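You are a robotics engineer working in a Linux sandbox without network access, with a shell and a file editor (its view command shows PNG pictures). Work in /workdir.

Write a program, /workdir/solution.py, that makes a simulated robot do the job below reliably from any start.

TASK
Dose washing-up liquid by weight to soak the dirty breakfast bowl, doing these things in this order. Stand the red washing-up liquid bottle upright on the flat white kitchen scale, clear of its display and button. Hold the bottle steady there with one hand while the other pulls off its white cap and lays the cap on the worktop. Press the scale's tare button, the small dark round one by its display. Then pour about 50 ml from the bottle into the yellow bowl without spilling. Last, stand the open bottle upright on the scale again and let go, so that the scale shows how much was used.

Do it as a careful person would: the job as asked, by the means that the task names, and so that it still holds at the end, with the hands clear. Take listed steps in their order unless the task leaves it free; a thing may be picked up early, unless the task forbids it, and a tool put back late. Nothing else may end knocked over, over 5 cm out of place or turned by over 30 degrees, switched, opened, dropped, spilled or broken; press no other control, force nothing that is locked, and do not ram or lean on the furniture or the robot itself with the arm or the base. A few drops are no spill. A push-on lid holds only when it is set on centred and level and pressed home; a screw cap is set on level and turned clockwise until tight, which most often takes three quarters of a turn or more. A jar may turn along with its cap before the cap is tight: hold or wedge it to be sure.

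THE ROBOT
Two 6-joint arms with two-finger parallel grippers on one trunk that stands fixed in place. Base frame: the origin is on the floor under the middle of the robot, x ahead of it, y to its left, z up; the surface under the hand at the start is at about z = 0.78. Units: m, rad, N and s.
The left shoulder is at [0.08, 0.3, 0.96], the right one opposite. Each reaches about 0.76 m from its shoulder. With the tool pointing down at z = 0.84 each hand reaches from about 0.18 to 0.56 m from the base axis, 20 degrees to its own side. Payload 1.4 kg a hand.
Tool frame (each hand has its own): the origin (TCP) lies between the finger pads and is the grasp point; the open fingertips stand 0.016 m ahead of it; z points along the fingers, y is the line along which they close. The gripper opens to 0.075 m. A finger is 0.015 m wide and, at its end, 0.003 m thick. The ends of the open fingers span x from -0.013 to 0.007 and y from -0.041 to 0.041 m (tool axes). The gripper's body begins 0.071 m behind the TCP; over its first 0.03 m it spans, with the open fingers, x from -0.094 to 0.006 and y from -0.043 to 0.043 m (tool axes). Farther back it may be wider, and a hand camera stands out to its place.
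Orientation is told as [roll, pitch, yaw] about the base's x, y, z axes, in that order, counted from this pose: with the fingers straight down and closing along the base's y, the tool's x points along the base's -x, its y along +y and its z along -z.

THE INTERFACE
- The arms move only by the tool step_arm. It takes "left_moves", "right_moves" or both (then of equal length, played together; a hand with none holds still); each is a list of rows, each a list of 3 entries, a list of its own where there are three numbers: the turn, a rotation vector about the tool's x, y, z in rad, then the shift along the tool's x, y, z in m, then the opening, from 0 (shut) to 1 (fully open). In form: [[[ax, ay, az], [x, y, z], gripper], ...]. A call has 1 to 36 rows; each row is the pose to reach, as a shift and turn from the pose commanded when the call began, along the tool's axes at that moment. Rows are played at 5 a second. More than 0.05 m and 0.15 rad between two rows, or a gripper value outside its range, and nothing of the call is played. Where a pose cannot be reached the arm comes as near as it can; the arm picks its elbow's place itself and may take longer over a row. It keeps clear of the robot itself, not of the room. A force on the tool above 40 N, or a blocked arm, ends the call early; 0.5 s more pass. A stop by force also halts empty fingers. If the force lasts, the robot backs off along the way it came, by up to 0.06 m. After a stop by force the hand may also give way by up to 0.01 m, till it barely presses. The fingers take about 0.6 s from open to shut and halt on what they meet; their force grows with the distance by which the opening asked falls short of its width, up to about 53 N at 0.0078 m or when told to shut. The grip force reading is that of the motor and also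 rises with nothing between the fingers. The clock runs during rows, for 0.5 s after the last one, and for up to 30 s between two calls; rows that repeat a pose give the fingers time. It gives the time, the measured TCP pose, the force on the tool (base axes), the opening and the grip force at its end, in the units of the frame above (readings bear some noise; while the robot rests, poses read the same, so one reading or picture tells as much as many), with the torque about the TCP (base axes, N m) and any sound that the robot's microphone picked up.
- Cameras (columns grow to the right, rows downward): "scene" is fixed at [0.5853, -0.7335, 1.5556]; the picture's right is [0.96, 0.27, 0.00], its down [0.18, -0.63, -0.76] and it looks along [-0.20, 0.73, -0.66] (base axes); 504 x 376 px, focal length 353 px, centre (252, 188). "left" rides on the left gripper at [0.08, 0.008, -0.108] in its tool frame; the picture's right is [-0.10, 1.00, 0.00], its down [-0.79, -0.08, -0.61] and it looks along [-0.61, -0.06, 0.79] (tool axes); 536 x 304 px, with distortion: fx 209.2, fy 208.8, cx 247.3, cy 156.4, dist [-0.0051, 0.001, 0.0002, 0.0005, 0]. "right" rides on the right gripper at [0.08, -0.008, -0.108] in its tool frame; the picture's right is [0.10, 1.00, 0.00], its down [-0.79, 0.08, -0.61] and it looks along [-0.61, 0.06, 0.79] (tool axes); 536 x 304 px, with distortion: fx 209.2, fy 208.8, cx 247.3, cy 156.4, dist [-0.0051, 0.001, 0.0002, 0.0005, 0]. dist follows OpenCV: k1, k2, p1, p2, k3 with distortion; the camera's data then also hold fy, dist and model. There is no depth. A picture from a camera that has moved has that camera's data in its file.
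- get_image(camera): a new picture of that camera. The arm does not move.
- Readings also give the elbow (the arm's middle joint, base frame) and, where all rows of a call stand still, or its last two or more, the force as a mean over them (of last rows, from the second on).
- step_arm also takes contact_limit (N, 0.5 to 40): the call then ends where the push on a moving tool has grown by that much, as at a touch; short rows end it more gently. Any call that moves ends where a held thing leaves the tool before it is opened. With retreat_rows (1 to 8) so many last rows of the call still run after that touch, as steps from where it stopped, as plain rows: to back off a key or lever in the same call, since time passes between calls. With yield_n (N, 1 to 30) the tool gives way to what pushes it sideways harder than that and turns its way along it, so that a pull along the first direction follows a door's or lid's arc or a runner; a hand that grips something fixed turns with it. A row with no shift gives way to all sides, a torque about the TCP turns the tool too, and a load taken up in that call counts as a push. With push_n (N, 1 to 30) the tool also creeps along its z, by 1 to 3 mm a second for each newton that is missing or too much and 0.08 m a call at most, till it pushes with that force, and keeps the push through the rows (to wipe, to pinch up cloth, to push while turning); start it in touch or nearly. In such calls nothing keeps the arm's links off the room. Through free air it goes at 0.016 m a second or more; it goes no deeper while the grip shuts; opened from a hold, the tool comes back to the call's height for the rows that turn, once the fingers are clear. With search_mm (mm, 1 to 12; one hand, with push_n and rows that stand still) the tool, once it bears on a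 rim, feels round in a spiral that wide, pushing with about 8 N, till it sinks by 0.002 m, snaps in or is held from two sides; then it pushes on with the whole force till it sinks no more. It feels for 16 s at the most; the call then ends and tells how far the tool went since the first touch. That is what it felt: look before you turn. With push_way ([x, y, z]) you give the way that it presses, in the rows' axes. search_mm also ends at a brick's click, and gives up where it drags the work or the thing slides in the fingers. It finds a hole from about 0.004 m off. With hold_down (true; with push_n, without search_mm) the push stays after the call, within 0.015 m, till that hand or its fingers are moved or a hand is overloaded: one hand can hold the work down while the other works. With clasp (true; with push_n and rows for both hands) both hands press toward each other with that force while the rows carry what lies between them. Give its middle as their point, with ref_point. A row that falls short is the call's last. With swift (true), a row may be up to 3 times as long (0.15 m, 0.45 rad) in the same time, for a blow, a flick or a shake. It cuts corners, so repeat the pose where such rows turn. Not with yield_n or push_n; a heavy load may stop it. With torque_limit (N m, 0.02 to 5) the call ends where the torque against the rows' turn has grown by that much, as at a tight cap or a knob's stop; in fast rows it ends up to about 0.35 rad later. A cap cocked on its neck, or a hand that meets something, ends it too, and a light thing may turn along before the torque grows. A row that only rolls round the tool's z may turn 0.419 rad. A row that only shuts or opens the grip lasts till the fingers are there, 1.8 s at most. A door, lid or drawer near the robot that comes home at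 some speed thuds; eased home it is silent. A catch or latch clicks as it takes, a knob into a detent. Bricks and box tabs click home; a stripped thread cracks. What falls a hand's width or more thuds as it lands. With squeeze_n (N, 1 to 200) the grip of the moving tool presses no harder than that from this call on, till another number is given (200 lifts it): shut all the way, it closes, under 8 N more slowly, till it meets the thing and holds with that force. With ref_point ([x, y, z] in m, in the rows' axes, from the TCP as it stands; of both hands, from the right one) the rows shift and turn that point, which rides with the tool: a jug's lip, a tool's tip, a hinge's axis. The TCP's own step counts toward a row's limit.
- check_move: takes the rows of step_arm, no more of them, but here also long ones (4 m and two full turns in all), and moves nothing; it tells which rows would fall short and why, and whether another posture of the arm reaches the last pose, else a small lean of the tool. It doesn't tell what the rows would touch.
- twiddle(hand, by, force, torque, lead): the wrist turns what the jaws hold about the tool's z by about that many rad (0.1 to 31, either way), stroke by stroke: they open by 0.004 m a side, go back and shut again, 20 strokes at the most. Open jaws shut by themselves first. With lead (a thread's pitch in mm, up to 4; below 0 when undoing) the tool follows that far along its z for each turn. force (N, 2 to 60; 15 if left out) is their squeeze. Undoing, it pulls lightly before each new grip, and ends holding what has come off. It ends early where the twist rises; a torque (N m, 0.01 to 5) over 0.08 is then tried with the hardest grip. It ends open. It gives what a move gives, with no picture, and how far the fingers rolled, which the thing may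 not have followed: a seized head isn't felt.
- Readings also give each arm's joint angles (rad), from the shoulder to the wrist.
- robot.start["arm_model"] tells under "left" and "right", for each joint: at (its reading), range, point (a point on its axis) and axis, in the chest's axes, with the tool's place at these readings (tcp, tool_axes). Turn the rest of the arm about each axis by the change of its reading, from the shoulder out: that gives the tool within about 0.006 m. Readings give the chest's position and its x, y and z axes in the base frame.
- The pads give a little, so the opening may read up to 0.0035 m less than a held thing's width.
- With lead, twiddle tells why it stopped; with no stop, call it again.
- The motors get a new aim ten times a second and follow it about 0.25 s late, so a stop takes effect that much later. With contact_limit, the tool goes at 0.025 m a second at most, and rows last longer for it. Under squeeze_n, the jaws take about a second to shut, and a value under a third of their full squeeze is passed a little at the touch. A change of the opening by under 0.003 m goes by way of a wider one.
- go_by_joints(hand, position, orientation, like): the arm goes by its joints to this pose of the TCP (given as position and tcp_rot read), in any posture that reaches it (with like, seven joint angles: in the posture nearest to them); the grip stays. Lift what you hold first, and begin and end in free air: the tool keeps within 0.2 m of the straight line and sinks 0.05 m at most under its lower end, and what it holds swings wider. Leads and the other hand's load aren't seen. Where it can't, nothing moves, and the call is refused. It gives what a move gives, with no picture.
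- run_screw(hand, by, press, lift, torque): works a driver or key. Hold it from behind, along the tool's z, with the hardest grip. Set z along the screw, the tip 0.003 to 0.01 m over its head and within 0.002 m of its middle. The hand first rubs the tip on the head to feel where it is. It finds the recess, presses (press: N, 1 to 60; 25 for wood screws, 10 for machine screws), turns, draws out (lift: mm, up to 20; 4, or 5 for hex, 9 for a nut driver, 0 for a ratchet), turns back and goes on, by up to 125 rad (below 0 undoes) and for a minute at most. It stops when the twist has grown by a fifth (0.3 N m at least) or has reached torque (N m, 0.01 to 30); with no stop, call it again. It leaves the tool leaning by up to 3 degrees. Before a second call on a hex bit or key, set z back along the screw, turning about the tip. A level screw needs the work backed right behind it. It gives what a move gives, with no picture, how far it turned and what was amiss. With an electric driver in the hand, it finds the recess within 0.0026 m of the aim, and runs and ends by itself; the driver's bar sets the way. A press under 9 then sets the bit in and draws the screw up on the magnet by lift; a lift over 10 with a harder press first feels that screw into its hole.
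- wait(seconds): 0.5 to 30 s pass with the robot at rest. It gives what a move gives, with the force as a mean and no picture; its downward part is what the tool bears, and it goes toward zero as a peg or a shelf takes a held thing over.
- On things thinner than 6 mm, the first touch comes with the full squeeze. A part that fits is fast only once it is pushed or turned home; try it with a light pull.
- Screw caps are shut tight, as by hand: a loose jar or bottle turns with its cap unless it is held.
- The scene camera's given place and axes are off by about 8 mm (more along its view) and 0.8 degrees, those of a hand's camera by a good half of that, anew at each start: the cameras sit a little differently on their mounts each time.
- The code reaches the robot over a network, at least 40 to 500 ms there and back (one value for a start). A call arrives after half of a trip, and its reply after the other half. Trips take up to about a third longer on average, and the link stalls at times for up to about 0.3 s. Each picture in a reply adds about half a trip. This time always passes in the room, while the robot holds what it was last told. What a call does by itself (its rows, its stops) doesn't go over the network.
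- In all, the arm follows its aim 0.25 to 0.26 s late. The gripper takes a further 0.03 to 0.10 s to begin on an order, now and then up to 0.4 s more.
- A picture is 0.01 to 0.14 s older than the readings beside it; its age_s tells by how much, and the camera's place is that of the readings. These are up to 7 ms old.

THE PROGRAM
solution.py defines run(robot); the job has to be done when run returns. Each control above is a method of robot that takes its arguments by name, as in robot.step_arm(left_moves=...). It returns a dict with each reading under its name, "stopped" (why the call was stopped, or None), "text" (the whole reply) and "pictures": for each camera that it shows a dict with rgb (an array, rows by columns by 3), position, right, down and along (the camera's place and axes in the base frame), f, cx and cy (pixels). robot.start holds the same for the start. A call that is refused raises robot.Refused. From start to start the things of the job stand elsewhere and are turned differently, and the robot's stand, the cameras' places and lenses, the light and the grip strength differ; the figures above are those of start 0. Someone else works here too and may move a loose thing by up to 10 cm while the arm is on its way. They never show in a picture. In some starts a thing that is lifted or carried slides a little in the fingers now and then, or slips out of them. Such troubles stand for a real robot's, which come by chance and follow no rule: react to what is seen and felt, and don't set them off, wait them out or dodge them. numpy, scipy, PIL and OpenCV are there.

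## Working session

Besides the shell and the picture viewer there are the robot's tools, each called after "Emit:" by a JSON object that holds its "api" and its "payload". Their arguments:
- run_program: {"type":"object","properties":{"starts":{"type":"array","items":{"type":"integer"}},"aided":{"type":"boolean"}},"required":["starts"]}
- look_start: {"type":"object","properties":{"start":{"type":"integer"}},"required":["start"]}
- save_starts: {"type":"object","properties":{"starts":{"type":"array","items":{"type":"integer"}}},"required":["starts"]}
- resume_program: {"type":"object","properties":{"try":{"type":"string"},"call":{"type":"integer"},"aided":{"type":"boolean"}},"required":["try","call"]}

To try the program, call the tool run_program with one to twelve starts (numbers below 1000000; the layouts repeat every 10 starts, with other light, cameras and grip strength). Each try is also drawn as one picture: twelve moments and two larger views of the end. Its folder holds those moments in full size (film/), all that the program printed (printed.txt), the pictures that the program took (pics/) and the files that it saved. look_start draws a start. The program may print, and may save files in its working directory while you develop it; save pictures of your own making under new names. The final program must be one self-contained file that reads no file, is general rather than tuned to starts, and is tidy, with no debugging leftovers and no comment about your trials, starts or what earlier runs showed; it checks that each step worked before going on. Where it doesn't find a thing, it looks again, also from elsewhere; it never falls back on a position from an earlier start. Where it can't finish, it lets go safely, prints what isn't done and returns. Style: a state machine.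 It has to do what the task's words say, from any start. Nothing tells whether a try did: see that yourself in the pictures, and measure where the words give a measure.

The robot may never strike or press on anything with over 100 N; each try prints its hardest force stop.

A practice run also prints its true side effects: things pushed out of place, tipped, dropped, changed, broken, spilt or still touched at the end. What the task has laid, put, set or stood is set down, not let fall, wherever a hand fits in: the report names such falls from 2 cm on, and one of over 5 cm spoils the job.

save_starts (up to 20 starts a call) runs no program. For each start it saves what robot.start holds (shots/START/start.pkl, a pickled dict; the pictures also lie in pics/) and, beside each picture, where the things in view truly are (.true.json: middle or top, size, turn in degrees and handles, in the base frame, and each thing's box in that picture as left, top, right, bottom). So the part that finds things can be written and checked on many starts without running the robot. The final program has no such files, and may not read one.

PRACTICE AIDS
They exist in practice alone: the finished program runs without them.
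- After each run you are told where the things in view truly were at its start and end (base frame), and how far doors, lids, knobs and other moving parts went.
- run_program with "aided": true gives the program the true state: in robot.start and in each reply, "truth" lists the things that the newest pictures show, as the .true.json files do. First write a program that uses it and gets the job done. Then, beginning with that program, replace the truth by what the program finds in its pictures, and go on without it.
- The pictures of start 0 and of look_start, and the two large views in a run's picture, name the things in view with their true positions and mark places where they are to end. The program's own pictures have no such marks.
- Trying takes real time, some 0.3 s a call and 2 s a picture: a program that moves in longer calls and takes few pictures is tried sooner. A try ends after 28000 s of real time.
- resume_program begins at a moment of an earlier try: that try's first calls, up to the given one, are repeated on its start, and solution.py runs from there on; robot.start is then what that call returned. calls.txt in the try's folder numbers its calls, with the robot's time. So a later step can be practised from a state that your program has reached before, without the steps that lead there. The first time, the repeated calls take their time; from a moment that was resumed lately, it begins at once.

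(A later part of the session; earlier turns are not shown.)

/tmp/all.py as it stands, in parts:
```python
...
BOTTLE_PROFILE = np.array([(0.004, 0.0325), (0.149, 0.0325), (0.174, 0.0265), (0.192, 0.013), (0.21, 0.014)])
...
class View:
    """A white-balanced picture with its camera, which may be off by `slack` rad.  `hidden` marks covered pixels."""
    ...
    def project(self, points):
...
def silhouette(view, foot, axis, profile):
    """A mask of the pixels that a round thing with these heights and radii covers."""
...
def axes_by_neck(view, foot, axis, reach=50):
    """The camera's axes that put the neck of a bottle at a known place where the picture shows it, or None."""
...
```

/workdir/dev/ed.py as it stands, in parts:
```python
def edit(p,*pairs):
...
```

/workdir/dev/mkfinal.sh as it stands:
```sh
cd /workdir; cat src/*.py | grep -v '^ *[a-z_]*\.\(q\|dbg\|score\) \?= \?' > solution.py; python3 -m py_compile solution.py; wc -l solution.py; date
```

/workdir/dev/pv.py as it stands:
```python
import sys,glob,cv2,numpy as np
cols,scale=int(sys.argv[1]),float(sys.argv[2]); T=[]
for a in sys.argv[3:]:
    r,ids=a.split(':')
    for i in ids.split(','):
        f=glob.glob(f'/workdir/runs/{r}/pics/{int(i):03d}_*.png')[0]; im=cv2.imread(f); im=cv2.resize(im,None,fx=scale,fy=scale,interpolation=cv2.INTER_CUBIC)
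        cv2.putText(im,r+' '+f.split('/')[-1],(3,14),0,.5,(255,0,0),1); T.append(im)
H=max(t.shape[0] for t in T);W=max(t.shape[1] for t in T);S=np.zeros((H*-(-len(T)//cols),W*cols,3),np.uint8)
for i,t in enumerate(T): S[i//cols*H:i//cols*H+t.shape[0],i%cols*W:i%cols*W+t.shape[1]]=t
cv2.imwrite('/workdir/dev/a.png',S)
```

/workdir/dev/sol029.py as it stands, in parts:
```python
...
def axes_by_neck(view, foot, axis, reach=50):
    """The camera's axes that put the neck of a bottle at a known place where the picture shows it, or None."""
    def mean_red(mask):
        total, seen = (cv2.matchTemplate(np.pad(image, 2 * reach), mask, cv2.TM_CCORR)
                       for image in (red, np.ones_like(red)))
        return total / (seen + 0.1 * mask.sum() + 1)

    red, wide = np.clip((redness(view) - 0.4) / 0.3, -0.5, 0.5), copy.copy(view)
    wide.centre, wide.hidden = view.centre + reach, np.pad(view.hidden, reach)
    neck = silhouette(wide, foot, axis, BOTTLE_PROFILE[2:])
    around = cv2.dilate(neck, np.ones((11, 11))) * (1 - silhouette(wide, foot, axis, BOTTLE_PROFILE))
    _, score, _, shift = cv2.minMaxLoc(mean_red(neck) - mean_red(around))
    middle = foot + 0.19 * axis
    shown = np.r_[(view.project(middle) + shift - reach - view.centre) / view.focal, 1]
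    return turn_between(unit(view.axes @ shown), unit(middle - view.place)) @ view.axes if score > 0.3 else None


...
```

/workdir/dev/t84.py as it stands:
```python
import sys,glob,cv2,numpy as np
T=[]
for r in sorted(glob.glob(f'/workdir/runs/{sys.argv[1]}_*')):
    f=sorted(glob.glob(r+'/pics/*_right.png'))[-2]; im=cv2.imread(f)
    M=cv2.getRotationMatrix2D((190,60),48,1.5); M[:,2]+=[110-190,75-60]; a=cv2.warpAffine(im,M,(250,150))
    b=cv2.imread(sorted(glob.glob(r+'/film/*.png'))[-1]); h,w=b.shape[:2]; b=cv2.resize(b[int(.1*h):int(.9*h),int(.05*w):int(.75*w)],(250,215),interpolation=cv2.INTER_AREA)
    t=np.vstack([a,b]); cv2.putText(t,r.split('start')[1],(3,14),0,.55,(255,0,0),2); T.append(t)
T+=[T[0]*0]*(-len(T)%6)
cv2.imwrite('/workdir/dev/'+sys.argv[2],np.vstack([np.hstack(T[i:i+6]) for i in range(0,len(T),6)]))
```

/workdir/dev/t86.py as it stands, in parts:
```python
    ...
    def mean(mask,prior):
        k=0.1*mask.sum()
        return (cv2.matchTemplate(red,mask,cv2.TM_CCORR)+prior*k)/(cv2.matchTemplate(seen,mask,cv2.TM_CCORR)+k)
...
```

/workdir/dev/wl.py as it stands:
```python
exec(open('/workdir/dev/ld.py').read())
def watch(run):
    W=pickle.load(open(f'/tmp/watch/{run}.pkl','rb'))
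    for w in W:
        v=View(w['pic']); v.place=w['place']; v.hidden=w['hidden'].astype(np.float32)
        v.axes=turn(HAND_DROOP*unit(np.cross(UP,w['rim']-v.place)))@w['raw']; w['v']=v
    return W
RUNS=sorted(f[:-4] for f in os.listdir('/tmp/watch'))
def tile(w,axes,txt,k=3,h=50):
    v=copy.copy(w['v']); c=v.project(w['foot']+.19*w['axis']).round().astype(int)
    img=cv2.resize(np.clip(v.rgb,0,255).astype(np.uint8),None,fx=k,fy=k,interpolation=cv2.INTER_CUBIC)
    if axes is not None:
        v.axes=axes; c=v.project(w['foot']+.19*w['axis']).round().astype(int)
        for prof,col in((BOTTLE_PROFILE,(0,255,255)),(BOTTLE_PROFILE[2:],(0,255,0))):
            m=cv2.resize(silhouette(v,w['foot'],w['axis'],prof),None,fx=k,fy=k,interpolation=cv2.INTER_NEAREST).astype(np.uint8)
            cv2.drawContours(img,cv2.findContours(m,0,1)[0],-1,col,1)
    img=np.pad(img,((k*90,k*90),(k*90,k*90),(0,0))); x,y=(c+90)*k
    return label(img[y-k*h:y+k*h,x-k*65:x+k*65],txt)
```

View /workdir/dev/a.png

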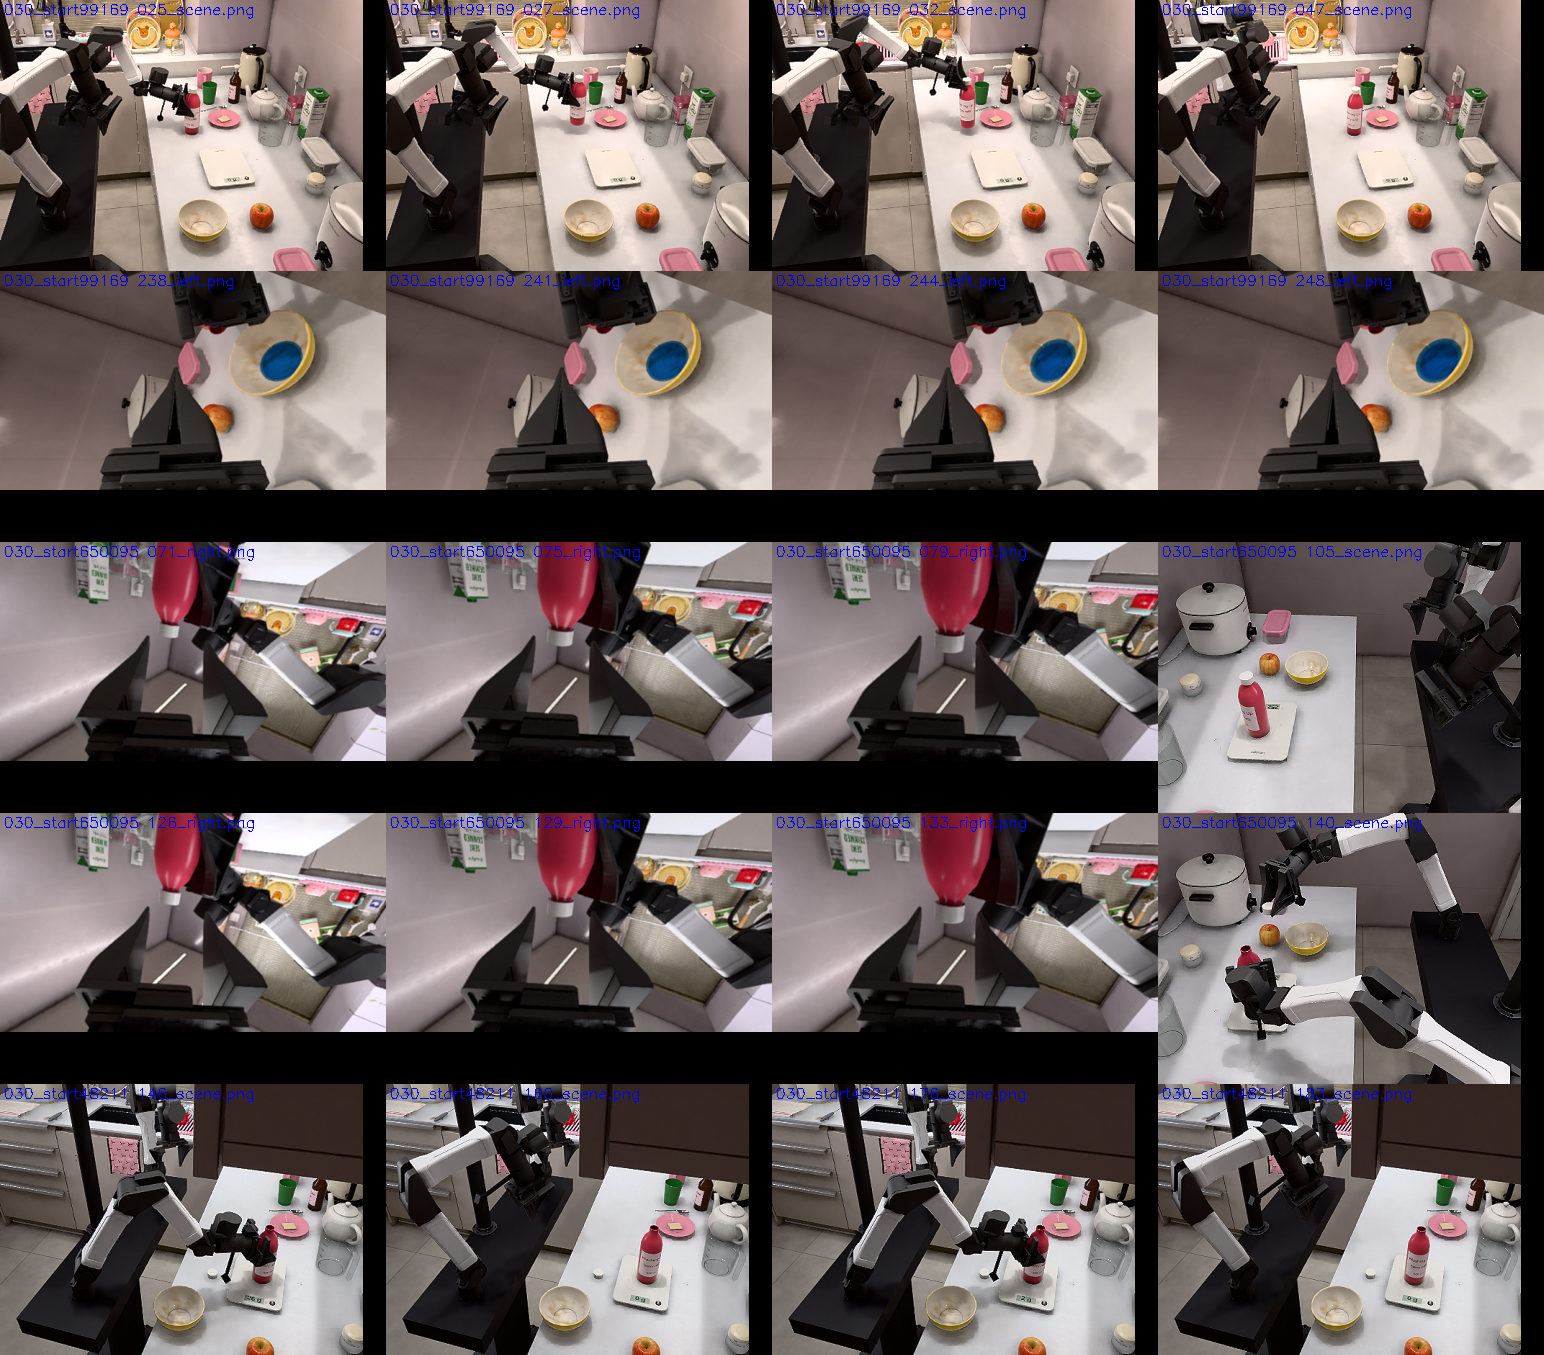

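```bash
cd /workdir && python3 dev/pv.py 3 0.9 030_start99169:179,181,184,188,192,200,211,224,248,185,252,253; ls runs/029_start149/pics/*.png | xargs -n1 basename | sed 's/.png//;s/_left/l/;s/_right/r/;s/_scene/s/' | tr '\n' ' '
```

```text
000l 000r 000s 003l 007r 010s 012l 015l 019l 023l 026s 028s 030s 045s 047l 050l 054l 059l 069r 071r 075r 078r 089s 113r 116r 129r 132r 136r 138r 142r 145r 150s 152s 155s 156r 159l 163l 165l 167l 169l 172l 174l 176l 178l 181l 183l 185l 187l 189l 193l 196l 200l 203l 206l 210l 213l 218r 219s 221s 234s 238r 240r 243r 
```

View /workdir/dev/a.png

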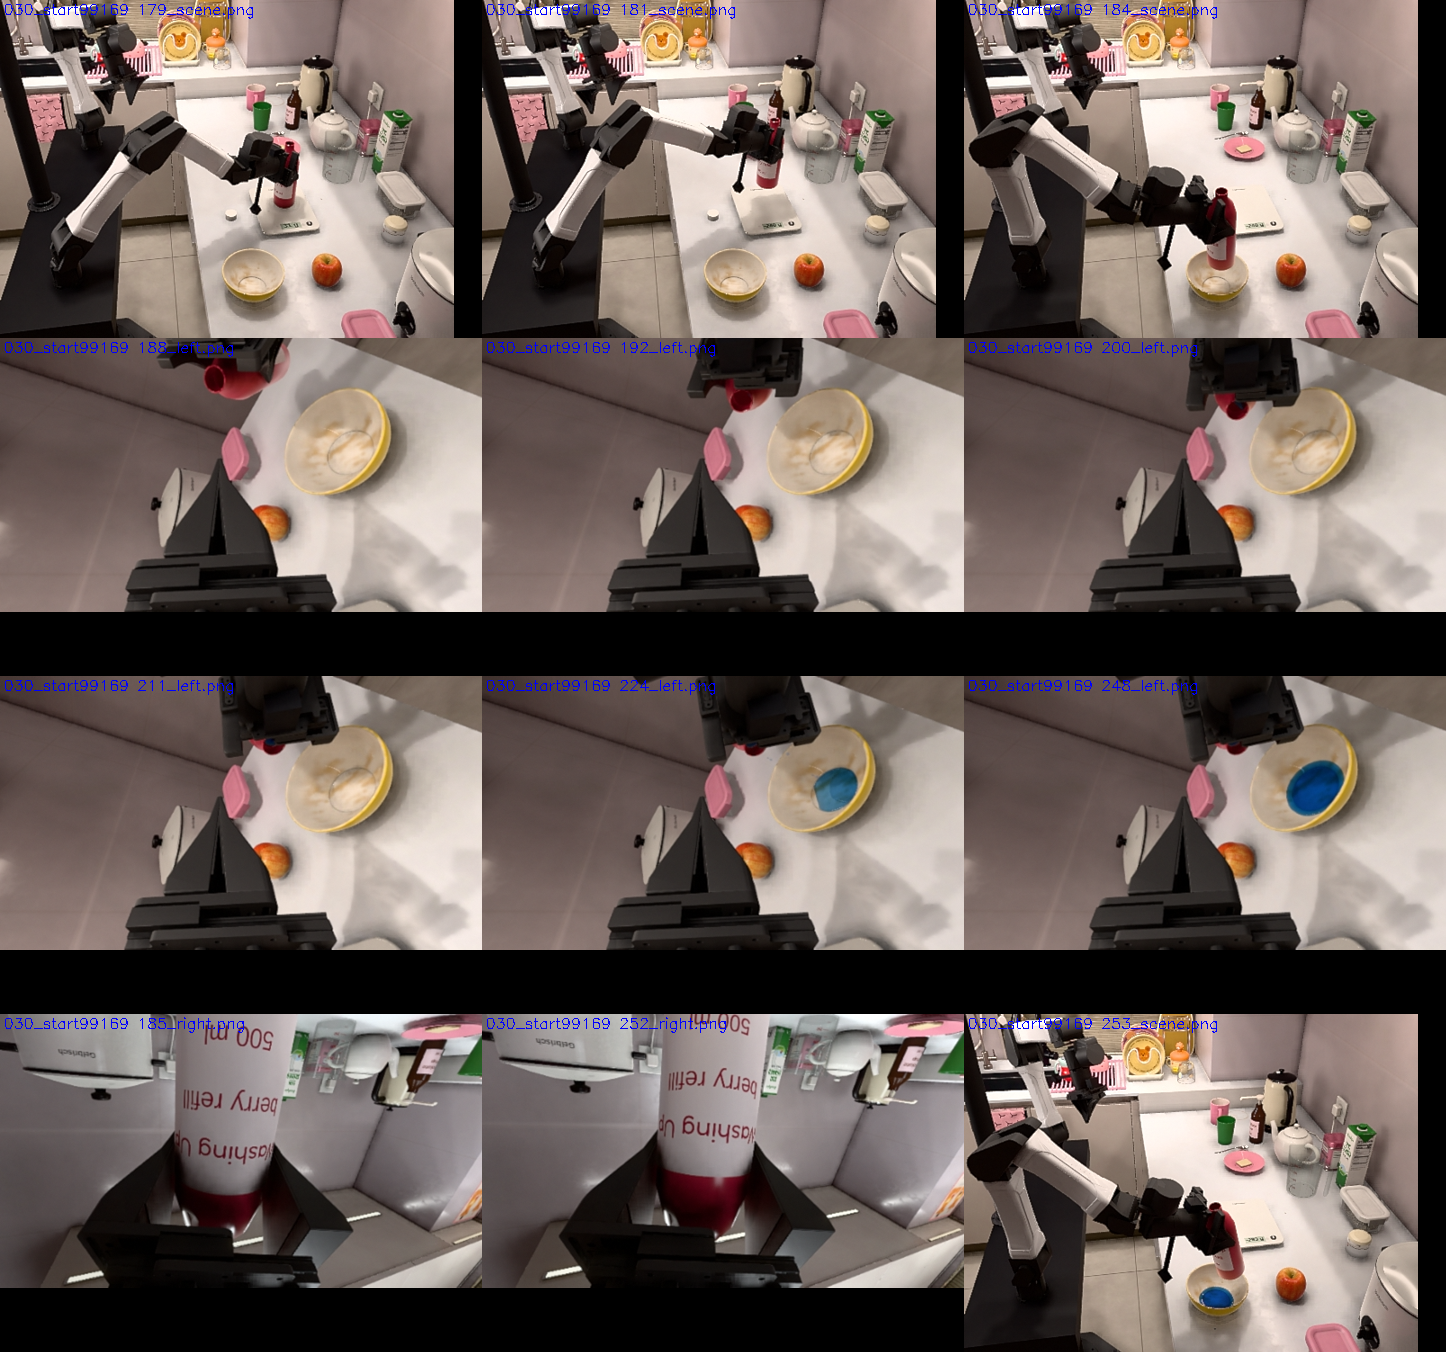

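```bash
cd /workdir && cat > dev/t91.py <<'E'
exec(open('/workdir/dev/wl.py').read())
F=[];A=[]
for run in RUNS:
    W=watch(run); f=[]; a=[]
    for j,w in enumerate(W):
        v=w['v']; ax=axes_by_neck(v,w['foot'],w['axis']); a.append(axes_by_neck.q[0])
        if j%3 or ax is None: continue
        u=copy.copy(v); u.axes=ax; m=cv2.dilate(silhouette(u,w['foot'],w['axis'],BOTTLE_PROFILE),np.ones((21,21)))>0
        u=copy.copy(v); u.rgb=v.rgb.copy(); u.rgb[m]=30; axes_by_neck(u,w['foot'],w['axis'],70); f.append(axes_by_neck.q[0])
    F.append(max(f)); A.append((a[0],a[1],min(a),np.mean(np.array(a)>.5)))
print('false',np.sort(F).round(2)); A=np.array(A)
for k,n in enumerate(('first','second','min','share>.5')): print(n,np.sort(A[:,k]).round(2)[:14])
W=watch('028_start549')
for n,j in((188,0),(192,1),(200,4),(211,10),(224,15),(238,18),(248,20)):
    w=W[j]; pic=dict(w['pic']); pic['rgb']=cv2.imread(f'/workdir/runs/030_start99169/pics/{n}_left.png')[...,::-1]
    v=View(pic); v.place,v.axes=w['v'].place,w['v'].axes; axes_by_neck(v,w['foot'],w['axis']); print(n,axes_by_neck.q,(v.project(w['foot']+.19*w['axis'])+axes_by_neck.q[1]).round())
E
python3 dev/t91.py
```

```text
false [0.09 0.1  0.12 0.13 0.14 0.14 0.14 0.15 0.16 0.18 0.19 0.19 0.19 0.2  0.2  0.21 0.27 0.29 0.29 0.3  0.31 0.31 0.31 0.31 0.31 0.32 0.32 0.33 0.33 0.33 0.34 0.35 0.35 0.35 0.35 0.36]
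first [0.58 0.59 0.59 0.6  0.61 0.62 0.62 0.63 0.63 0.65 0.66 0.66 0.67 0.68]
second [0.51 0.55 0.55 0.55 0.56 0.57 0.57 0.58 0.58 0.62 0.63 0.64 0.65 0.65]
min [0.37 0.37 0.39 0.39 0.42 0.43 0.44 0.45 0.45 0.47 0.49 0.51 0.51 0.52]
share>.5 [0.18 0.33 0.33 0.33 0.37 0.37 0.39 0.43 0.78 0.86 0.95 1.   1.   1.  ]
188 (0.5757414698600769, array([-1, -5])) [241.  54.]
192 (0.39447712898254395, array([ 0, -5])) [289.  71.]
200 (0.31993311643600464, array([-10,   2])) [295.  84.]
211 (0.15561002492904663, array([-8, -2])) [298.  82.]
224 (0.13529175519943237, array([-42,  50])) [262. 134.]
238 (0.14044487476348877, array([-43,  50])) [262. 134.]
248 (0.14121371507644653, array([-42,  50])) [261. 134.]
```

```bash
cd /workdir && python3 - <<'E'
exec(open('/workdir/dev/ed.py').read())
edit('d_find.py','@ view.axes if score > 0.3 else None','@ view.axes if score > 0.42 else None')
E
sh dev/mkfinal.sh; diff dev/sol029.py solution.py; awk 'length>120' solution.py | wc -l; cp solution.py dev/sol031.py; rm -rf /tmp/src031; cp -r src /tmp/src031
```

```text
1627 solution.py
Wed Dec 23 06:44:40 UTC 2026
572c572
<     return turn_between(unit(view.axes @ shown), unit(middle - view.place)) @ view.axes if score > 0.3 else None
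---
>     return turn_between(unit(view.axes @ shown), unit(middle - view.place)) @ view.axes if score > 0.42 else None
0
```

Emit:
{"api": "run_program", "payload": {"starts": [317640,862051,24962,553873,790384,128495,671506,405717,946828,283139,60473,715289], "aided": false}}

```text
start 317640: the program ran to its end; ended at 319 s after 198 calls; force stops 0; side effects: none; picture: runs/031_start317640/film.png
truly, at the start (base frame, m): washing-up liquid bottle middle [0.498, 0.271, 0.885], turned -137.0 degrees; kitchen scale pan top [0.64, -0.022, 0.798], turned 0.0 degrees; kitchen scale tare button middle [0.695, -0.126, 0.799], slid to -0.0 (shut 0.0, open 0.002); breakfast bowl middle [0.514, -0.326, 0.814], turned -119.0 degrees; washing-up liquid cap middle [0.498, 0.271, 0.985], turned -137.0 degrees; apple middle [0.68, -0.32, 0.813], turned -90.0 degrees; kitchen scale middle [0.64, -0.04, 0.789], turned 0.0 degrees; top pan unit pan drawer middle [0.679, -0.47, 0.668], slid to 0.0 (shut 0.0, open 0.595); lid middle [0.695, -0.56, 0.839], turned -90.0 degrees; food box middle [0.695, -0.56, 0.81], turned -90.0 degrees; tea bag middle [0.72, 0.295, 0.791]; saucer middle [0.72, 0.295, 0.79], turned -90.0 degrees; plastic cup middle [0.69, 0.48, 0.83], turned -90.0 degrees; teaspoon middle [0.7, 0.405, 0.787], turned 6.0 degrees
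truly, at the end (base frame, m): washing-up liquid bottle middle [0.649, -0.022, 0.903], turned -158.0 degrees; kitchen scale pan top [0.64, -0.022, 0.798], turned 0.0 degrees; kitchen scale tare button middle [0.695, -0.126, 0.799], slid to -0.0 (shut 0.0, open 0.002); breakfast bowl middle [0.514, -0.326, 0.814], turned -119.0 degrees; washing-up liquid cap middle [0.483, -0.058, 0.789], turned -159.0 degrees
truly, parts that move: kitchen scale tare button slides from 0 (shut) to 2 (open) mm: -0 at the start, -0 to 1.4 on the way, -0 at the end; top pan unit pan drawer slides from 0 (shut) to 595 (open) mm: 0 at the start, 0 to 0 on the way, 0 at the end; syrup pump slides from 0 (shut) to 14 (open) mm: -0 at the start, -0 to -0 on the way, -0 at the end; top cutlery unit drawer slides from 0 (shut) to 595 (open) mm: 0 at the start, 0 to 0 on the way, 0 at the end; dial turns from 0 (shut) to 355 (open) degrees: 0 at the start, 0 to 0 on the way, 0 at the end; rice cooker heat dial turns from 210 (shut) to 0 (open) degrees: 210 at the start, 210 to 210 on the way, 210 at the end
Done: the scale shows that 45 g were used.

start 862051: the program ran to its end; ended at 321 s after 230 calls; force stops 0; side effects: none; picture: runs/031_start862051/film.png
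truly, at the start (base frame, m): washing-up liquid bottle middle [0.398, 0.266, 0.885], turned 131.0 degrees; kitchen scale pan top [0.54, -0.022, 0.798], turned 0.0 degrees; kitchen scale tare button middle [0.595, -0.126, 0.799], slid to -0.0 (shut 0.0, open 0.002); breakfast bowl middle [0.335, -0.252, 0.814], turned -2.0 degrees; washing-up liquid cap middle [0.398, 0.266, 0.985], turned 131.0 degrees; tea bag middle [0.62, 0.295, 0.791]; saucer middle [0.62, 0.295, 0.79], turned -90.0 degrees; teaspoon middle [0.6, 0.405, 0.787], turned 6.0 degrees; apple middle [0.58, -0.32, 0.813], turned -90.0 degrees; plastic cup middle [0.59, 0.48, 0.83], turned -90.0 degrees; syrup pump middle [0.701, 0.47, 0.967], slid to -0.0 (shut 0.0, open 0.014); chocolate syrup bottle middle [0.715, 0.47, 0.86], turned 0.0 degrees; teapot middle [0.805, 0.31, 0.839], turned -65.0 degrees; teapot lid middle [0.807, 0.307, 0.909], turned -65.0 degrees; kitchen scale middle [0.54, -0.04, 0.789], turned 0.0 degrees; lid middle [0.595, -0.56, 0.839], turned -90.0 degrees
truly, at the end (base frame, m): washing-up liquid bottle middle [0.548, -0.017, 0.903], turned 127.0 degrees; kitchen scale pan top [0.54, -0.022, 0.798], turned 0.0 degrees; kitchen scale tare button middle [0.595, -0.126, 0.799], slid to -0.0 (shut 0.0, open 0.002); breakfast bowl middle [0.335, -0.252, 0.814], turned -2.0 degrees; washing-up liquid cap middle [0.385, -0.043, 0.789], turned 84.0 degrees
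truly, parts that move: kitchen scale tare button slides from 0 (shut) to 2 (open) mm: -0 at the start, -0 to 1.9 on the way, -0 at the end; syrup pump slides from 0 (shut) to 14 (open) mm: -0 at the start, -0 to -0 on the way, -0 at the end; rice cooker heat dial turns from 210 (shut) to 0 (open) degrees: 210 at the start, 210 to 210 on the way, 210 at the end; dial turns from 0 (shut) to 355 (open) degrees: 0 at the start, 0 to 0 on the way, 0 at the end
Setback in place: the bottle has slid down in the fingers
Done: the scale shows that 52 g were used.

start 24962: the program ran to its end; ended at 352 s after 202 calls; force stops 0; side effects: none; picture: runs/031_start24962/film.png
truly, at the start (base frame, m): washing-up liquid bottle middle [0.436, 0.319, 0.885], turned 62.0 degrees; kitchen scale pan top [0.59, 0.028, 0.798], turned 0.0 degrees; breakfast bowl middle [0.487, -0.276, 0.814], turned 77.0 degrees; apple middle [0.63, -0.27, 0.813], turned -90.0 degrees; washing-up liquid cap middle [0.436, 0.319, 0.985], turned 62.0 degrees; lid middle [0.645, -0.51, 0.839], turned -90.0 degrees; food box middle [0.645, -0.51, 0.81], turned -90.0 degrees; plastic cup middle [0.64, 0.53, 0.83], turned -90.0 degrees; rice cooker heat dial middle [0.733, -0.45, 0.832], turned to 210.0 degrees (shut 210.0, open 0.0); kitchen scale middle [0.59, 0.01, 0.789], turned 0.0 degrees; mug middle [0.65, 0.69, 0.827], turned -100.0 degrees; top cutlery unit drawer middle [0.629, 0.583, 0.668], slid to 0.0 (shut 0.0, open 0.595); teaspoon middle [0.65, 0.455, 0.787], turned 6.0 degrees
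truly, at the end (base frame, m): washing-up liquid bottle middle [0.596, 0.034, 0.903], turned 56.0 degrees; kitchen scale pan top [0.59, 0.028, 0.798], turned 0.0 degrees; kitchen scale tare button middle [0.645, -0.076, 0.799], slid to -0.0 (shut 0.0, open 0.002); breakfast bowl middle [0.487, -0.276, 0.814], turned 77.0 degrees; washing-up liquid cap middle [0.42, 0.006, 0.789], turned 19.0 degrees
truly, parts that move: rice cooker heat dial turns from 210 (shut) to 0 (open) degrees: 210 at the start, 210 to 210 on the way, 210 at the end; top cutlery unit drawer slides from 0 (shut) to 595 (open) mm: 0 at the start, 0 to 0 on the way, 0 at the end; top pan unit pan drawer slides from 0 (shut) to 595 (open) mm: 0 at the start, 0 to 0 on the way, 0 at the end; syrup pump slides from 0 (shut) to 14 (open) mm: -0 at the start, -0 to -0 on the way, -0 at the end; dial turns from 0 (shut) to 355 (open) degrees: 0 at the start, 0 to 0 on the way, 0 at the end; crockery cupboard door turns from 0 (shut) to 90 (open) degrees: 0 at the start, 0 to 0 on the way, 0 at the end; kitchen scale tare button slides from 0 (shut) to 2 (open) mm: -0 at the start, -0 to 1.7 on the way, -0 at the end
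Done: the scale shows that 50 g were used.

start 553873: the program ran to its end; ended at 335 s after 199 calls; force stops 0; side effects: none; picture: runs/031_start553873/film.png
truly, at the start (base frame, m): washing-up liquid bottle middle [0.45, 0.284, 0.885], turned -15.0 degrees; kitchen scale pan top [0.54, 0.028, 0.798], turned 0.0 degrees; kitchen scale tare button middle [0.595, -0.076, 0.799], slid to -0.0 (shut 0.0, open 0.002); breakfast bowl middle [0.424, -0.259, 0.814], turned -176.0 degrees; washing-up liquid cap middle [0.45, 0.284, 0.985], turned -15.0 degrees; apple middle [0.58, -0.27, 0.813], turned -90.0 degrees; lid middle [0.595, -0.51, 0.839], turned -90.0 degrees; food box middle [0.595, -0.51, 0.81], turned -90.0 degrees; rice cooker heat dial middle [0.683, -0.45, 0.832], turned to 210.0 degrees (shut 210.0, open 0.0); tea bag middle [0.62, 0.345, 0.791]; saucer middle [0.62, 0.345, 0.79], turned -90.0 degrees; kitchen scale middle [0.54, 0.01, 0.789], turned 0.0 degrees; teaspoon middle [0.6, 0.455, 0.787], turned 6.0 degrees; plastic cup middle [0.59, 0.53, 0.83], turned -90.0 degrees; rice cooker middle [0.813, -0.45, 0.875], turned -90.0 degrees
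truly, at the end (base frame, m): washing-up liquid bottle middle [0.551, 0.033, 0.903], turned -21.0 degrees; kitchen scale pan top [0.54, 0.028, 0.798], turned 0.0 degrees; kitchen scale tare button middle [0.595, -0.076, 0.799], slid to -0.0 (shut 0.0, open 0.002); breakfast bowl middle [0.424, -0.259, 0.814], turned -176.0 degrees; washing-up liquid cap middle [0.382, -0.006, 0.789], turned -55.0 degrees
truly, parts that move: kitchen scale tare button slides from 0 (shut) to 2 (open) mm: -0 at the start, -0 to 1.1 on the way, -0 at the end; rice cooker heat dial turns from 210 (shut) to 0 (open) degrees: 210 at the start, 210 to 210 on the way, 210 at the end; syrup pump slides from 0 (shut) to 14 (open) mm: -0 at the start, -0 to -0 on the way, -0 at the end; dial turns from 0 (shut) to 355 (open) degrees: 0 at the start, 0 to 0 on the way, 0 at the end; crockery cupboard door turns from 0 (shut) to 90 (open) degrees: 0 at the start, 0 to 0 on the way, 0 at the end
Done: the scale shows that 55 g were used.

start 790384: the program ran to its end; ended at 288 s after 210 calls; force stops 0; side effects: none; picture: runs/031_start790384/film.png
truly, at the start (base frame, m): washing-up liquid bottle middle [0.476, 0.284, 0.885], turned -67.0 degrees; kitchen scale pan top [0.64, 0.028, 0.798], turned 0.0 degrees; kitchen scale tare button middle [0.695, -0.076, 0.799], slid to -0.0 (shut 0.0, open 0.002); breakfast bowl middle [0.436, -0.183, 0.814], turned 100.0 degrees; washing-up liquid cap middle [0.476, 0.284, 0.985], turned -67.0 degrees; apple middle [0.68, -0.27, 0.813], turned -90.0 degrees; lid middle [0.695, -0.51, 0.839], turned -90.0 degrees; food box middle [0.695, -0.51, 0.81], turned -90.0 degrees; top pan unit pan drawer middle [0.679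, -0.42, 0.668], slid to 0.0 (shut 0.0, open 0.595); kitchen scale middle [0.64, 0.01, 0.789], turned 0.0 degrees; rice cooker heat dial middle [0.783, -0.45, 0.832], turned to 210.0 degrees (shut 210.0, open 0.0); tea bag middle [0.72, 0.345, 0.791]; saucer middle [0.72, 0.345, 0.79], turned -90.0 degrees
truly, at the end (base frame, m): washing-up liquid bottle middle [0.651, 0.031, 0.903], turned -78.0 degrees; kitchen scale pan top [0.64, 0.028, 0.798], turned 0.0 degrees; kitchen scale tare button middle [0.695, -0.076, 0.799], slid to -0.0 (shut 0.0, open 0.002); breakfast bowl middle [0.436, -0.183, 0.814], turned 100.0 degrees; washing-up liquid cap middle [0.49, 0.032, 0.789], turned -66.0 degrees
truly, parts that move: kitchen scale tare button slides from 0 (shut) to 2 (open) mm: -0 at the start, -0 to 1.2 on the way, -0 at the end; top pan unit pan drawer slides from 0 (shut) to 595 (open) mm: 0 at the start, 0 to 0 on the way, 0 at the end; rice cooker heat dial turns from 210 (shut) to 0 (open) degrees: 210 at the start, 210 to 210 on the way, 210 at the end; top cutlery unit drawer slides from 0 (shut) to 595 (open) mm: 0 at the start, 0 to 0 on the way, 0 at the end; syrup pump slides from 0 (shut) to 14 (open) mm: -0 at the start, -0 to -0 on the way, -0 at the end; dial turns from 0 (shut) to 355 (open) degrees: 0 at the start, 0 to 0 on the way, 0 at the end; crockery cupboard door turns from 0 (shut) to 90 (open) degrees: 0 at the start, 0 to 0 on the way, 0 at the end
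Done: the scale shows that 53 g were used.

start 128495: the program ran to its end; ended at 379 s after 237 calls; force stops 0; side effects: none; picture: runs/031_start128495/film.png
truly, at the start (base frame, m): washing-up liquid bottle middle [0.485, 0.211, 0.885], turned -136.0 degrees; kitchen scale pan top [0.64, -0.022, 0.798], turned 0.0 degrees; kitchen scale tare button middle [0.695, -0.126, 0.799], slid to -0.0 (shut 0.0, open 0.002); breakfast bowl middle [0.54, -0.287, 0.814], turned -84.0 degrees; washing-up liquid cap middle [0.485, 0.211, 0.985], turned -136.0 degrees; apple middle [0.68, -0.32, 0.813], turned -90.0 degrees; kitchen scale middle [0.64, -0.04, 0.789], turned 0.0 degrees; top pan unit pan drawer middle [0.679, -0.47, 0.668], slid to 0.0 (shut 0.0, open 0.595); lid middle [0.695, -0.56, 0.839], turned -90.0 degrees; food box middle [0.695, -0.56, 0.81], turned -90.0 degrees; tea bag middle [0.72, 0.295, 0.791]; saucer middle [0.72, 0.295, 0.79], turned -90.0 degrees; plastic cup middle [0.69, 0.48, 0.83], turned -90.0 degrees; rice cooker heat dial middle [0.783, -0.5, 0.832], turned to 210.0 degrees (shut 210.0, open 0.0); teaspoon middle [0.7, 0.405, 0.787], turned 6.0 degrees
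truly, at the end (base frame, m): washing-up liquid bottle middle [0.645, -0.021, 0.903], turned -140.0 degrees; kitchen scale pan top [0.64, -0.022, 0.798], turned 0.0 degrees; kitchen scale tare button middle [0.695, -0.126, 0.799], slid to -0.0 (shut 0.0, open 0.002); breakfast bowl middle [0.54, -0.287, 0.814], turned -84.0 degrees; washing-up liquid cap middle [0.485, -0.033, 0.789], turned -174.0 degrees
truly, parts that move: kitchen scale tare button slides from 0 (shut) to 2 (open) mm: -0 at the start, -0 to 1.4 on the way, -0 at the end; top pan unit pan drawer slides from 0 (shut) to 595 (open) mm: 0 at the start, 0 to 0 on the way, 0 at the end; rice cooker heat dial turns from 210 (shut) to 0 (open) degrees: 210 at the start, 210 to 210 on the way, 210 at the end; top cutlery unit drawer slides from 0 (shut) to 595 (open) mm: 0 at the start, 0 to 0 on the way, 0 at the end; syrup pump slides from 0 (shut) to 14 (open) mm: -0 at the start, -0 to -0 on the way, -0 at the end; dial turns from 0 (shut) to 355 (open) degrees: 0 at the start, 0 to 0 on the way, 0 at the end
Setback in carry_to_bowl: the bottle has slid down in the fingers
Done: the scale shows that 52 g were used.

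start 671506: the program ran to its end; ended at 323 s after 205 calls; force stops 0; side effects: none; picture: runs/031_start671506/film.png
truly, at the start (base frame, m): washing-up liquid bottle middle [0.471, 0.287, 0.885], turned 136.0 degrees; kitchen scale pan top [0.54, 0.028, 0.798], turned 0.0 degrees; kitchen scale tare button middle [0.595, -0.076, 0.799], slid to -0.0 (shut 0.0, open 0.002); breakfast bowl middle [0.448, -0.214, 0.814], turned -6.0 degrees; washing-up liquid cap middle [0.471, 0.287, 0.985], turned 136.0 degrees; apple middle [0.58, -0.27, 0.813], turned -90.0 degrees; lid middle [0.595, -0.51, 0.839], turned -90.0 degrees; food box middle [0.595, -0.51, 0.81], turned -90.0 degrees; rice cooker heat dial middle [0.683, -0.45, 0.832], turned to 210.0 degrees (shut 210.0, open 0.0); saucer middle [0.62, 0.345, 0.79], turned -90.0 degrees; kitchen scale middle [0.54, 0.01, 0.789], turned 0.0 degrees; plastic cup middle [0.59, 0.53, 0.83], turned -90.0 degrees; rice cooker middle [0.813, -0.45, 0.875], turned -90.0 degrees
truly, at the end (base frame, m): washing-up liquid bottle middle [0.545, 0.033, 0.903], turned 116.0 degrees; kitchen scale pan top [0.54, 0.028, 0.798], turned 0.0 degrees; kitchen scale tare button middle [0.595, -0.076, 0.799], slid to -0.0 (shut 0.0, open 0.002); breakfast bowl middle [0.448, -0.214, 0.814], turned -6.0 degrees; washing-up liquid cap middle [0.382, 0.004, 0.789], turned 92.0 degrees
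truly, parts that move: kitchen scale tare button slides from 0 (shut) to 2 (open) mm: -0 at the start, -0 to 0.9 on the way, -0 at the end; rice cooker heat dial turns from 210 (shut) to 0 (open) degrees: 210 at the start, 210 to 210 on the way, 210 at the end; syrup pump slides from 0 (shut) to 14 (open) mm: -0 at the start, -0 to -0 on the way, -0 at the end; dial turns from 0 (shut) to 355 (open) degrees: 0 at the start, 0 to 0 on the way, 0 at the end
Done: the scale shows that 53 g were used.

start 405717: the program ran to its end; ended at 333 s after 204 calls; force stops 0; side effects: none; picture: runs/031_start405717/film.png
truly, at the start (base frame, m): washing-up liquid bottle middle [0.403, 0.222, 0.885], turned 36.0 degrees; kitchen scale pan top [0.59, 0.028, 0.798], turned 0.0 degrees; kitchen scale tare button middle [0.645, -0.076, 0.799], slid to -0.0 (shut 0.0, open 0.002); breakfast bowl middle [0.482, -0.293, 0.814], turned -103.0 degrees; washing-up liquid cap middle [0.403, 0.222, 0.985], turned 36.0 degrees; tea bag middle [0.67, 0.345, 0.791]; saucer middle [0.67, 0.345, 0.79], turned -90.0 degrees; apple middle [0.63, -0.27, 0.813], turned -90.0 degrees; teaspoon middle [0.65, 0.455, 0.787], turned 6.0 degrees; plastic cup middle [0.64, 0.53, 0.83], turned -90.0 degrees; kitchen scale middle [0.59, 0.01, 0.789], turned 0.0 degrees; lid middle [0.645, -0.51, 0.839], turned -90.0 degrees; food box middle [0.645, -0.51, 0.81], turned -90.0 degrees; syrup pump middle [0.751, 0.52, 0.967], slid to -0.0 (shut 0.0, open 0.014); chocolate syrup bottle middle [0.765, 0.52, 0.86], turned 0.0 degrees; measuring jug middle [0.83, 0.15, 0.852], turned -60.0 degrees
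truly, at the end (base frame, m): washing-up liquid bottle middle [0.598, 0.03, 0.903], turned 45.0 degrees; kitchen scale pan top [0.59, 0.028, 0.798], turned 0.0 degrees; kitchen scale tare button middle [0.645, -0.076, 0.799], slid to -0.0 (shut 0.0, open 0.002); breakfast bowl middle [0.482, -0.293, 0.814], turned -103.0 degrees; washing-up liquid cap middle [0.436, 0.004, 0.789], turned 28.0 degrees
truly, parts that move: kitchen scale tare button slides from 0 (shut) to 2 (open) mm: -0 at the start, -0 to 1.5 on the way, -0 at the end; syrup pump slides from 0 (shut) to 14 (open) mm: -0 at the start, -0 to -0 on the way, -0 at the end; rice cooker heat dial turns from 210 (shut) to 0 (open) degrees: 210 at the start, 210 to 210 on the way, 210 at the end; top pan unit pan drawer slides from 0 (shut) to 595 (open) mm: 0 at the start, 0 to 0 on the way, 0 at the end; dial turns from 0 (shut) to 355 (open) degrees: 0 at the start, 0 to 0 on the way, 0 at the end; crockery cupboard door turns from 0 (shut) to 90 (open) degrees: 0 at the start, 0 to 0 on the way, 0 at the end
Done: the scale shows that 49 g were used.

start 946828: the program ran to its end; ended at 277 s after 193 calls; force stops 0; side effects: none; picture: runs/031_start946828/film.png
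truly, at the start (base frame, m): washing-up liquid bottle middle [0.444, 0.301, 0.885], turned -97.0 degrees; kitchen scale pan top [0.59, 0.078, 0.798], turned 0.0 degrees; kitchen scale tare button middle [0.645, -0.026, 0.799], slid to -0.0 (shut 0.0, open 0.002); breakfast bowl middle [0.436, -0.174, 0.814], turned 144.0 degrees; apple middle [0.63, -0.22, 0.813], turned -90.0 degrees; lid middle [0.645, -0.46, 0.839], turned -90.0 degrees; food box middle [0.645, -0.46, 0.81], turned -90.0 degrees; washing-up liquid cap middle [0.444, 0.301, 0.985], turned -97.0 degrees; rice cooker heat dial middle [0.733, -0.4, 0.832], turned to 210.0 degrees (shut 210.0, open 0.0); plastic cup middle [0.64, 0.58, 0.83], turned -90.0 degrees; kitchen scale middle [0.59, 0.06, 0.789], turned 0.0 degrees; teaspoon middle [0.65, 0.505, 0.787], turned 6.0 degrees; mug middle [0.65, 0.74, 0.827], turned -100.0 degrees; top cutlery unit drawer middle [0.629, 0.633, 0.668], slid to 0.0 (shut 0.0, open 0.595)
truly, at the end (base frame, m): washing-up liquid bottle middle [0.594, 0.085, 0.903], turned -97.0 degrees; kitchen scale pan top [0.59, 0.078, 0.798], turned 0.0 degrees; breakfast bowl middle [0.436, -0.174, 0.814], turned 144.0 degrees; washing-up liquid cap middle [0.421, 0.046, 0.789], turned -126.0 degrees
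truly, parts that move: kitchen scale tare button slides from 0 (shut) to 2 (open) mm: -0 at the start, -0 to 1.6 on the way, -0 at the end; rice cooker heat dial turns from 210 (shut) to 0 (open) degrees: 210 at the start, 210 to 210 on the way, 210 at the end; top cutlery unit drawer slides from 0 (shut) to 595 (open) mm: 0 at the start, 0 to 0 on the way, 0 at the end; top pan unit pan drawer slides from 0 (shut) to 595 (open) mm: 0 at the start, 0 to 0 on the way, 0 at the end; syrup pump slides from 0 (shut) to 14 (open) mm: -0 at the start, -0 to -0 on the way, -0 at the end; dial turns from 0 (shut) to 355 (open) degrees: 0 at the start, 0 to 0 on the way, 0 at the end; crockery cupboard door turns from 0 (shut) to 90 (open) degrees: 0 at the start, 0 to 0 on the way, 0 at the end
Done: the scale shows that 55 g were used.

start 283139: the program ran to its end; ended at 307 s after 202 calls; force stops 0; side effects: none; picture: runs/031_start283139/film.png
truly, at the start (base frame, m): washing-up liquid bottle middle [0.558, 0.229, 0.885], turned 62.0 degrees; kitchen scale pan top [0.64, -0.022, 0.798], turned 0.0 degrees; kitchen scale tare button middle [0.695, -0.126, 0.799], slid to -0.0 (shut 0.0, open 0.002); breakfast bowl middle [0.488, -0.33, 0.814], turned -16.0 degrees; washing-up liquid cap middle [0.558, 0.229, 0.985], turned 62.0 degrees; apple middle [0.68, -0.32, 0.813], turned -90.0 degrees; tea bag middle [0.72, 0.295, 0.791]; saucer middle [0.72, 0.295, 0.79], turned -90.0 degrees; plastic cup middle [0.69, 0.48, 0.83], turned -90.0 degrees; teaspoon middle [0.7, 0.405, 0.787], turned 6.0 degrees; kitchen scale middle [0.64, -0.04, 0.789], turned 0.0 degrees; lid middle [0.695, -0.56, 0.839], turned -90.0 degrees; food box middle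 [0.695, -0.56, 0.81], turned -90.0 degrees; rice cooker heat dial middle [0.783, -0.5, 0.832], turned to 210.0 degrees (shut 210.0, open 0.0); syrup pump middle [0.801, 0.47, 0.967], slid to -0.0 (shut 0.0, open 0.014)
truly, at the end (base frame, m): washing-up liquid bottle middle [0.646, -0.02, 0.903], turned 39.0 degrees; kitchen scale pan top [0.64, -0.022, 0.798], turned 0.0 degrees; kitchen scale tare button middle [0.695, -0.126, 0.799], slid to -0.0 (shut 0.0, open 0.002); breakfast bowl middle [0.488, -0.33, 0.814], turned -16.0 degrees; washing-up liquid cap middle [0.472, -0.039, 0.789], turned 0.0 degrees
truly, parts that move: kitchen scale tare button slides from 0 (shut) to 2 (open) mm: -0 at the start, -0 to 1.2 on the way, -0 at the end; rice cooker heat dial turns from 210 (shut) to 0 (open) degrees: 210 at the start, 210 to 210 on the way, 210 at the end; syrup pump slides from 0 (shut) to 14 (open) mm: -0 at the start, -0 to -0 on the way, -0 at the end; top pan unit pan drawer slides from 0 (shut) to 595 (open) mm: 0 at the start, 0 to 0 on the way, 0 at the end; top cutlery unit drawer slides from 0 (shut) to 595 (open) mm: 0 at the start, 0 to 0 on the way, 0 at the end; dial turns from 0 (shut) to 355 (open) degrees: 0 at the start, 0 to 0 on the way, 0 at the end; crockery cupboard door turns from 0 (shut) to 90 (open) degrees: 0 at the start, 0 to 0 on the way, 0 at the end
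Done: the scale shows that 49 g were used.

start 60473: the program ran to its end; ended at 341 s after 210 calls; force stops 0; side effects: none; picture: runs/031_start60473/film.png
truly, at the start (base frame, m): washing-up liquid bottle middle [0.45, 0.284, 0.885], turned -15.0 degrees; kitchen scale pan top [0.54, 0.028, 0.798], turned 0.0 degrees; kitchen scale tare button middle [0.595, -0.076, 0.799], slid to -0.0 (shut 0.0, open 0.002); breakfast bowl middle [0.424, -0.259, 0.814], turned -176.0 degrees; apple middle [0.58, -0.27, 0.813], turned -90.0 degrees; lid middle [0.595, -0.51, 0.839], turned -90.0 degrees; food box middle [0.595, -0.51, 0.81], turned -90.0 degrees; rice cooker heat dial middle [0.683, -0.45, 0.832], turned to 210.0 degrees (shut 210.0, open 0.0); tea bag middle [0.62, 0.345, 0.791]; saucer middle [0.62, 0.345, 0.79], turned -90.0 degrees; kitchen scale middle [0.54, 0.01, 0.789], turned 0.0 degrees; teaspoon middle [0.6, 0.455, 0.787], turned 6.0 degrees; plastic cup middle [0.59, 0.53, 0.83], turned -90.0 degrees; rice cooker middle [0.813, -0.45, 0.875], turned -90.0 degrees
truly, at the end (base frame, m): washing-up liquid bottle middle [0.542, 0.035, 0.903], turned -18.0 degrees; kitchen scale pan top [0.54, 0.028, 0.798], turned 0.0 degrees; kitchen scale tare button middle [0.595, -0.076, 0.799], slid to -0.0 (shut 0.0, open 0.002); breakfast bowl middle [0.424, -0.259, 0.814], turned -176.0 degrees; washing-up liquid cap middle [0.373, 0.006, 0.789], turned -84.0 degrees
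truly, parts that move: kitchen scale tare button slides from 0 (shut) to 2 (open) mm: -0 at the start, -0 to 1.7 on the way, -0 at the end; rice cooker heat dial turns from 210 (shut) to 0 (open) degrees: 210 at the start, 210 to 210 on the way, 210 at the end; syrup pump slides from 0 (shut) to 14 (open) mm: -0 at the start, -0 to -0 on the way, -0 at the end; kettle switch turns from 0 (shut) to 14 (open) degrees: 0 at the start, 0 to 0 on the way, 0 at the end; dial turns from 0 (shut) to 355 (open) degrees: 0 at the start, 0 to 0 on the way, 0 at the end; crockery cupboard door turns from 0 (shut) to 90 (open) degrees: 0 at the start, 0 to 0 on the way, 0 at the end
Done: the scale shows that 51 g were used.

start 715289: the program ran to its end; ended at 297 s after 204 calls; force stops 0; side effects: none; picture: runs/031_start715289/film.png
truly, at the start (base frame, m): washing-up liquid bottle middle [0.558, 0.229, 0.885], turned 62.0 degrees; kitchen scale pan top [0.64, -0.022, 0.798], turned 0.0 degrees; kitchen scale tare button middle [0.695, -0.126, 0.799], slid to -0.0 (shut 0.0, open 0.002); breakfast bowl middle [0.488, -0.33, 0.814], turned -16.0 degrees; washing-up liquid cap middle [0.558, 0.229, 0.985], turned 62.0 degrees; apple middle [0.68, -0.32, 0.813], turned -90.0 degrees; tea bag middle [0.72, 0.295, 0.791]; saucer middle [0.72, 0.295, 0.79], turned -90.0 degrees; plastic cup middle [0.69, 0.48, 0.83], turned -90.0 degrees; teaspoon middle [0.7, 0.405, 0.787], turned 6.0 degrees; kitchen scale middle [0.64, -0.04, 0.789], turned 0.0 degrees; lid middle [0.695, -0.56, 0.839], turned -90.0 degrees; food box middle [0.695, -0.56, 0.81], turned -90.0 degrees; rice cooker heat dial middle [0.783, -0.5, 0.832], turned to 210.0 degrees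 (shut 210.0, open 0.0); syrup pump middle [0.801, 0.47, 0.967], slid to -0.0 (shut 0.0, open 0.014)
truly, at the end (base frame, m): washing-up liquid bottle middle [0.64, -0.017, 0.903], turned 44.0 degrees; kitchen scale pan top [0.64, -0.022, 0.798], turned 0.0 degrees; kitchen scale tare button middle [0.695, -0.126, 0.799], slid to -0.0 (shut 0.0, open 0.002); breakfast bowl middle [0.488, -0.33, 0.814], turned -16.0 degrees; washing-up liquid cap middle [0.466, -0.069, 0.789], turned -3.0 degrees
truly, parts that move: kitchen scale tare button slides from 0 (shut) to 2 (open) mm: -0 at the start, -0 to 1.6 on the way, -0 at the end; rice cooker heat dial turns from 210 (shut) to 0 (open) degrees: 210 at the start, 210 to 210 on the way, 210 at the end; syrup pump slides from 0 (shut) to 14 (open) mm: -0 at the start, -0 to -0 on the way, -0 at the end; top pan unit pan drawer slides from 0 (shut) to 595 (open) mm: 0 at the start, 0 to 0 on the way, 0 at the end; top cutlery unit drawer slides from 0 (shut) to 595 (open) mm: 0 at the start, 0 to 0 on the way, 0 at the end; dial turns from 0 (shut) to 355 (open) degrees: 0 at the start, 0 to 0 on the way, 0 at the end
Done: the scale shows that 50 g were used.
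```

```bash
cd /workdir && python3 dev/t84.py 031 b.png; cmp solution.py runs/031_start317640/solution.py && echo "same file as run"; for s in 862051 128495; do ls runs/031_start$s/pics/*scene.png | xargs -n1 basename | sed 's/_scene.png//' | tr '\n' ' '; echo; done; A=$(ls runs/031_start862051/pics/*scene.png | xargs -n1 basename | sed 's/_scene.png//;s/^0*//' | sed -n 3,6p | paste -sd,); B=$(ls runs/031_start128495/pics/*scene.png | xargs -n1 basename | sed 's/_scene.png//;s/^0*//' | sed -n 8,11p | paste -sd,); python3 dev/pv.py 4 0.75 031_start862051:$A 031_start128495:$B; ls -la dev/a.png dev/b.png
```

```text
same file as run
000 010 025 027 039 055 057 059 073 113 168 170 173 235 237 250 
000 011 029 030 032 034 047 087 143 145 159 173 175 178 245 247 259 
-rw-r--r-- 1 agent agent 1489065 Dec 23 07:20 dev/a.png
-rw-r--r-- 1 agent agent 1505869 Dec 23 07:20 dev/b.png
```

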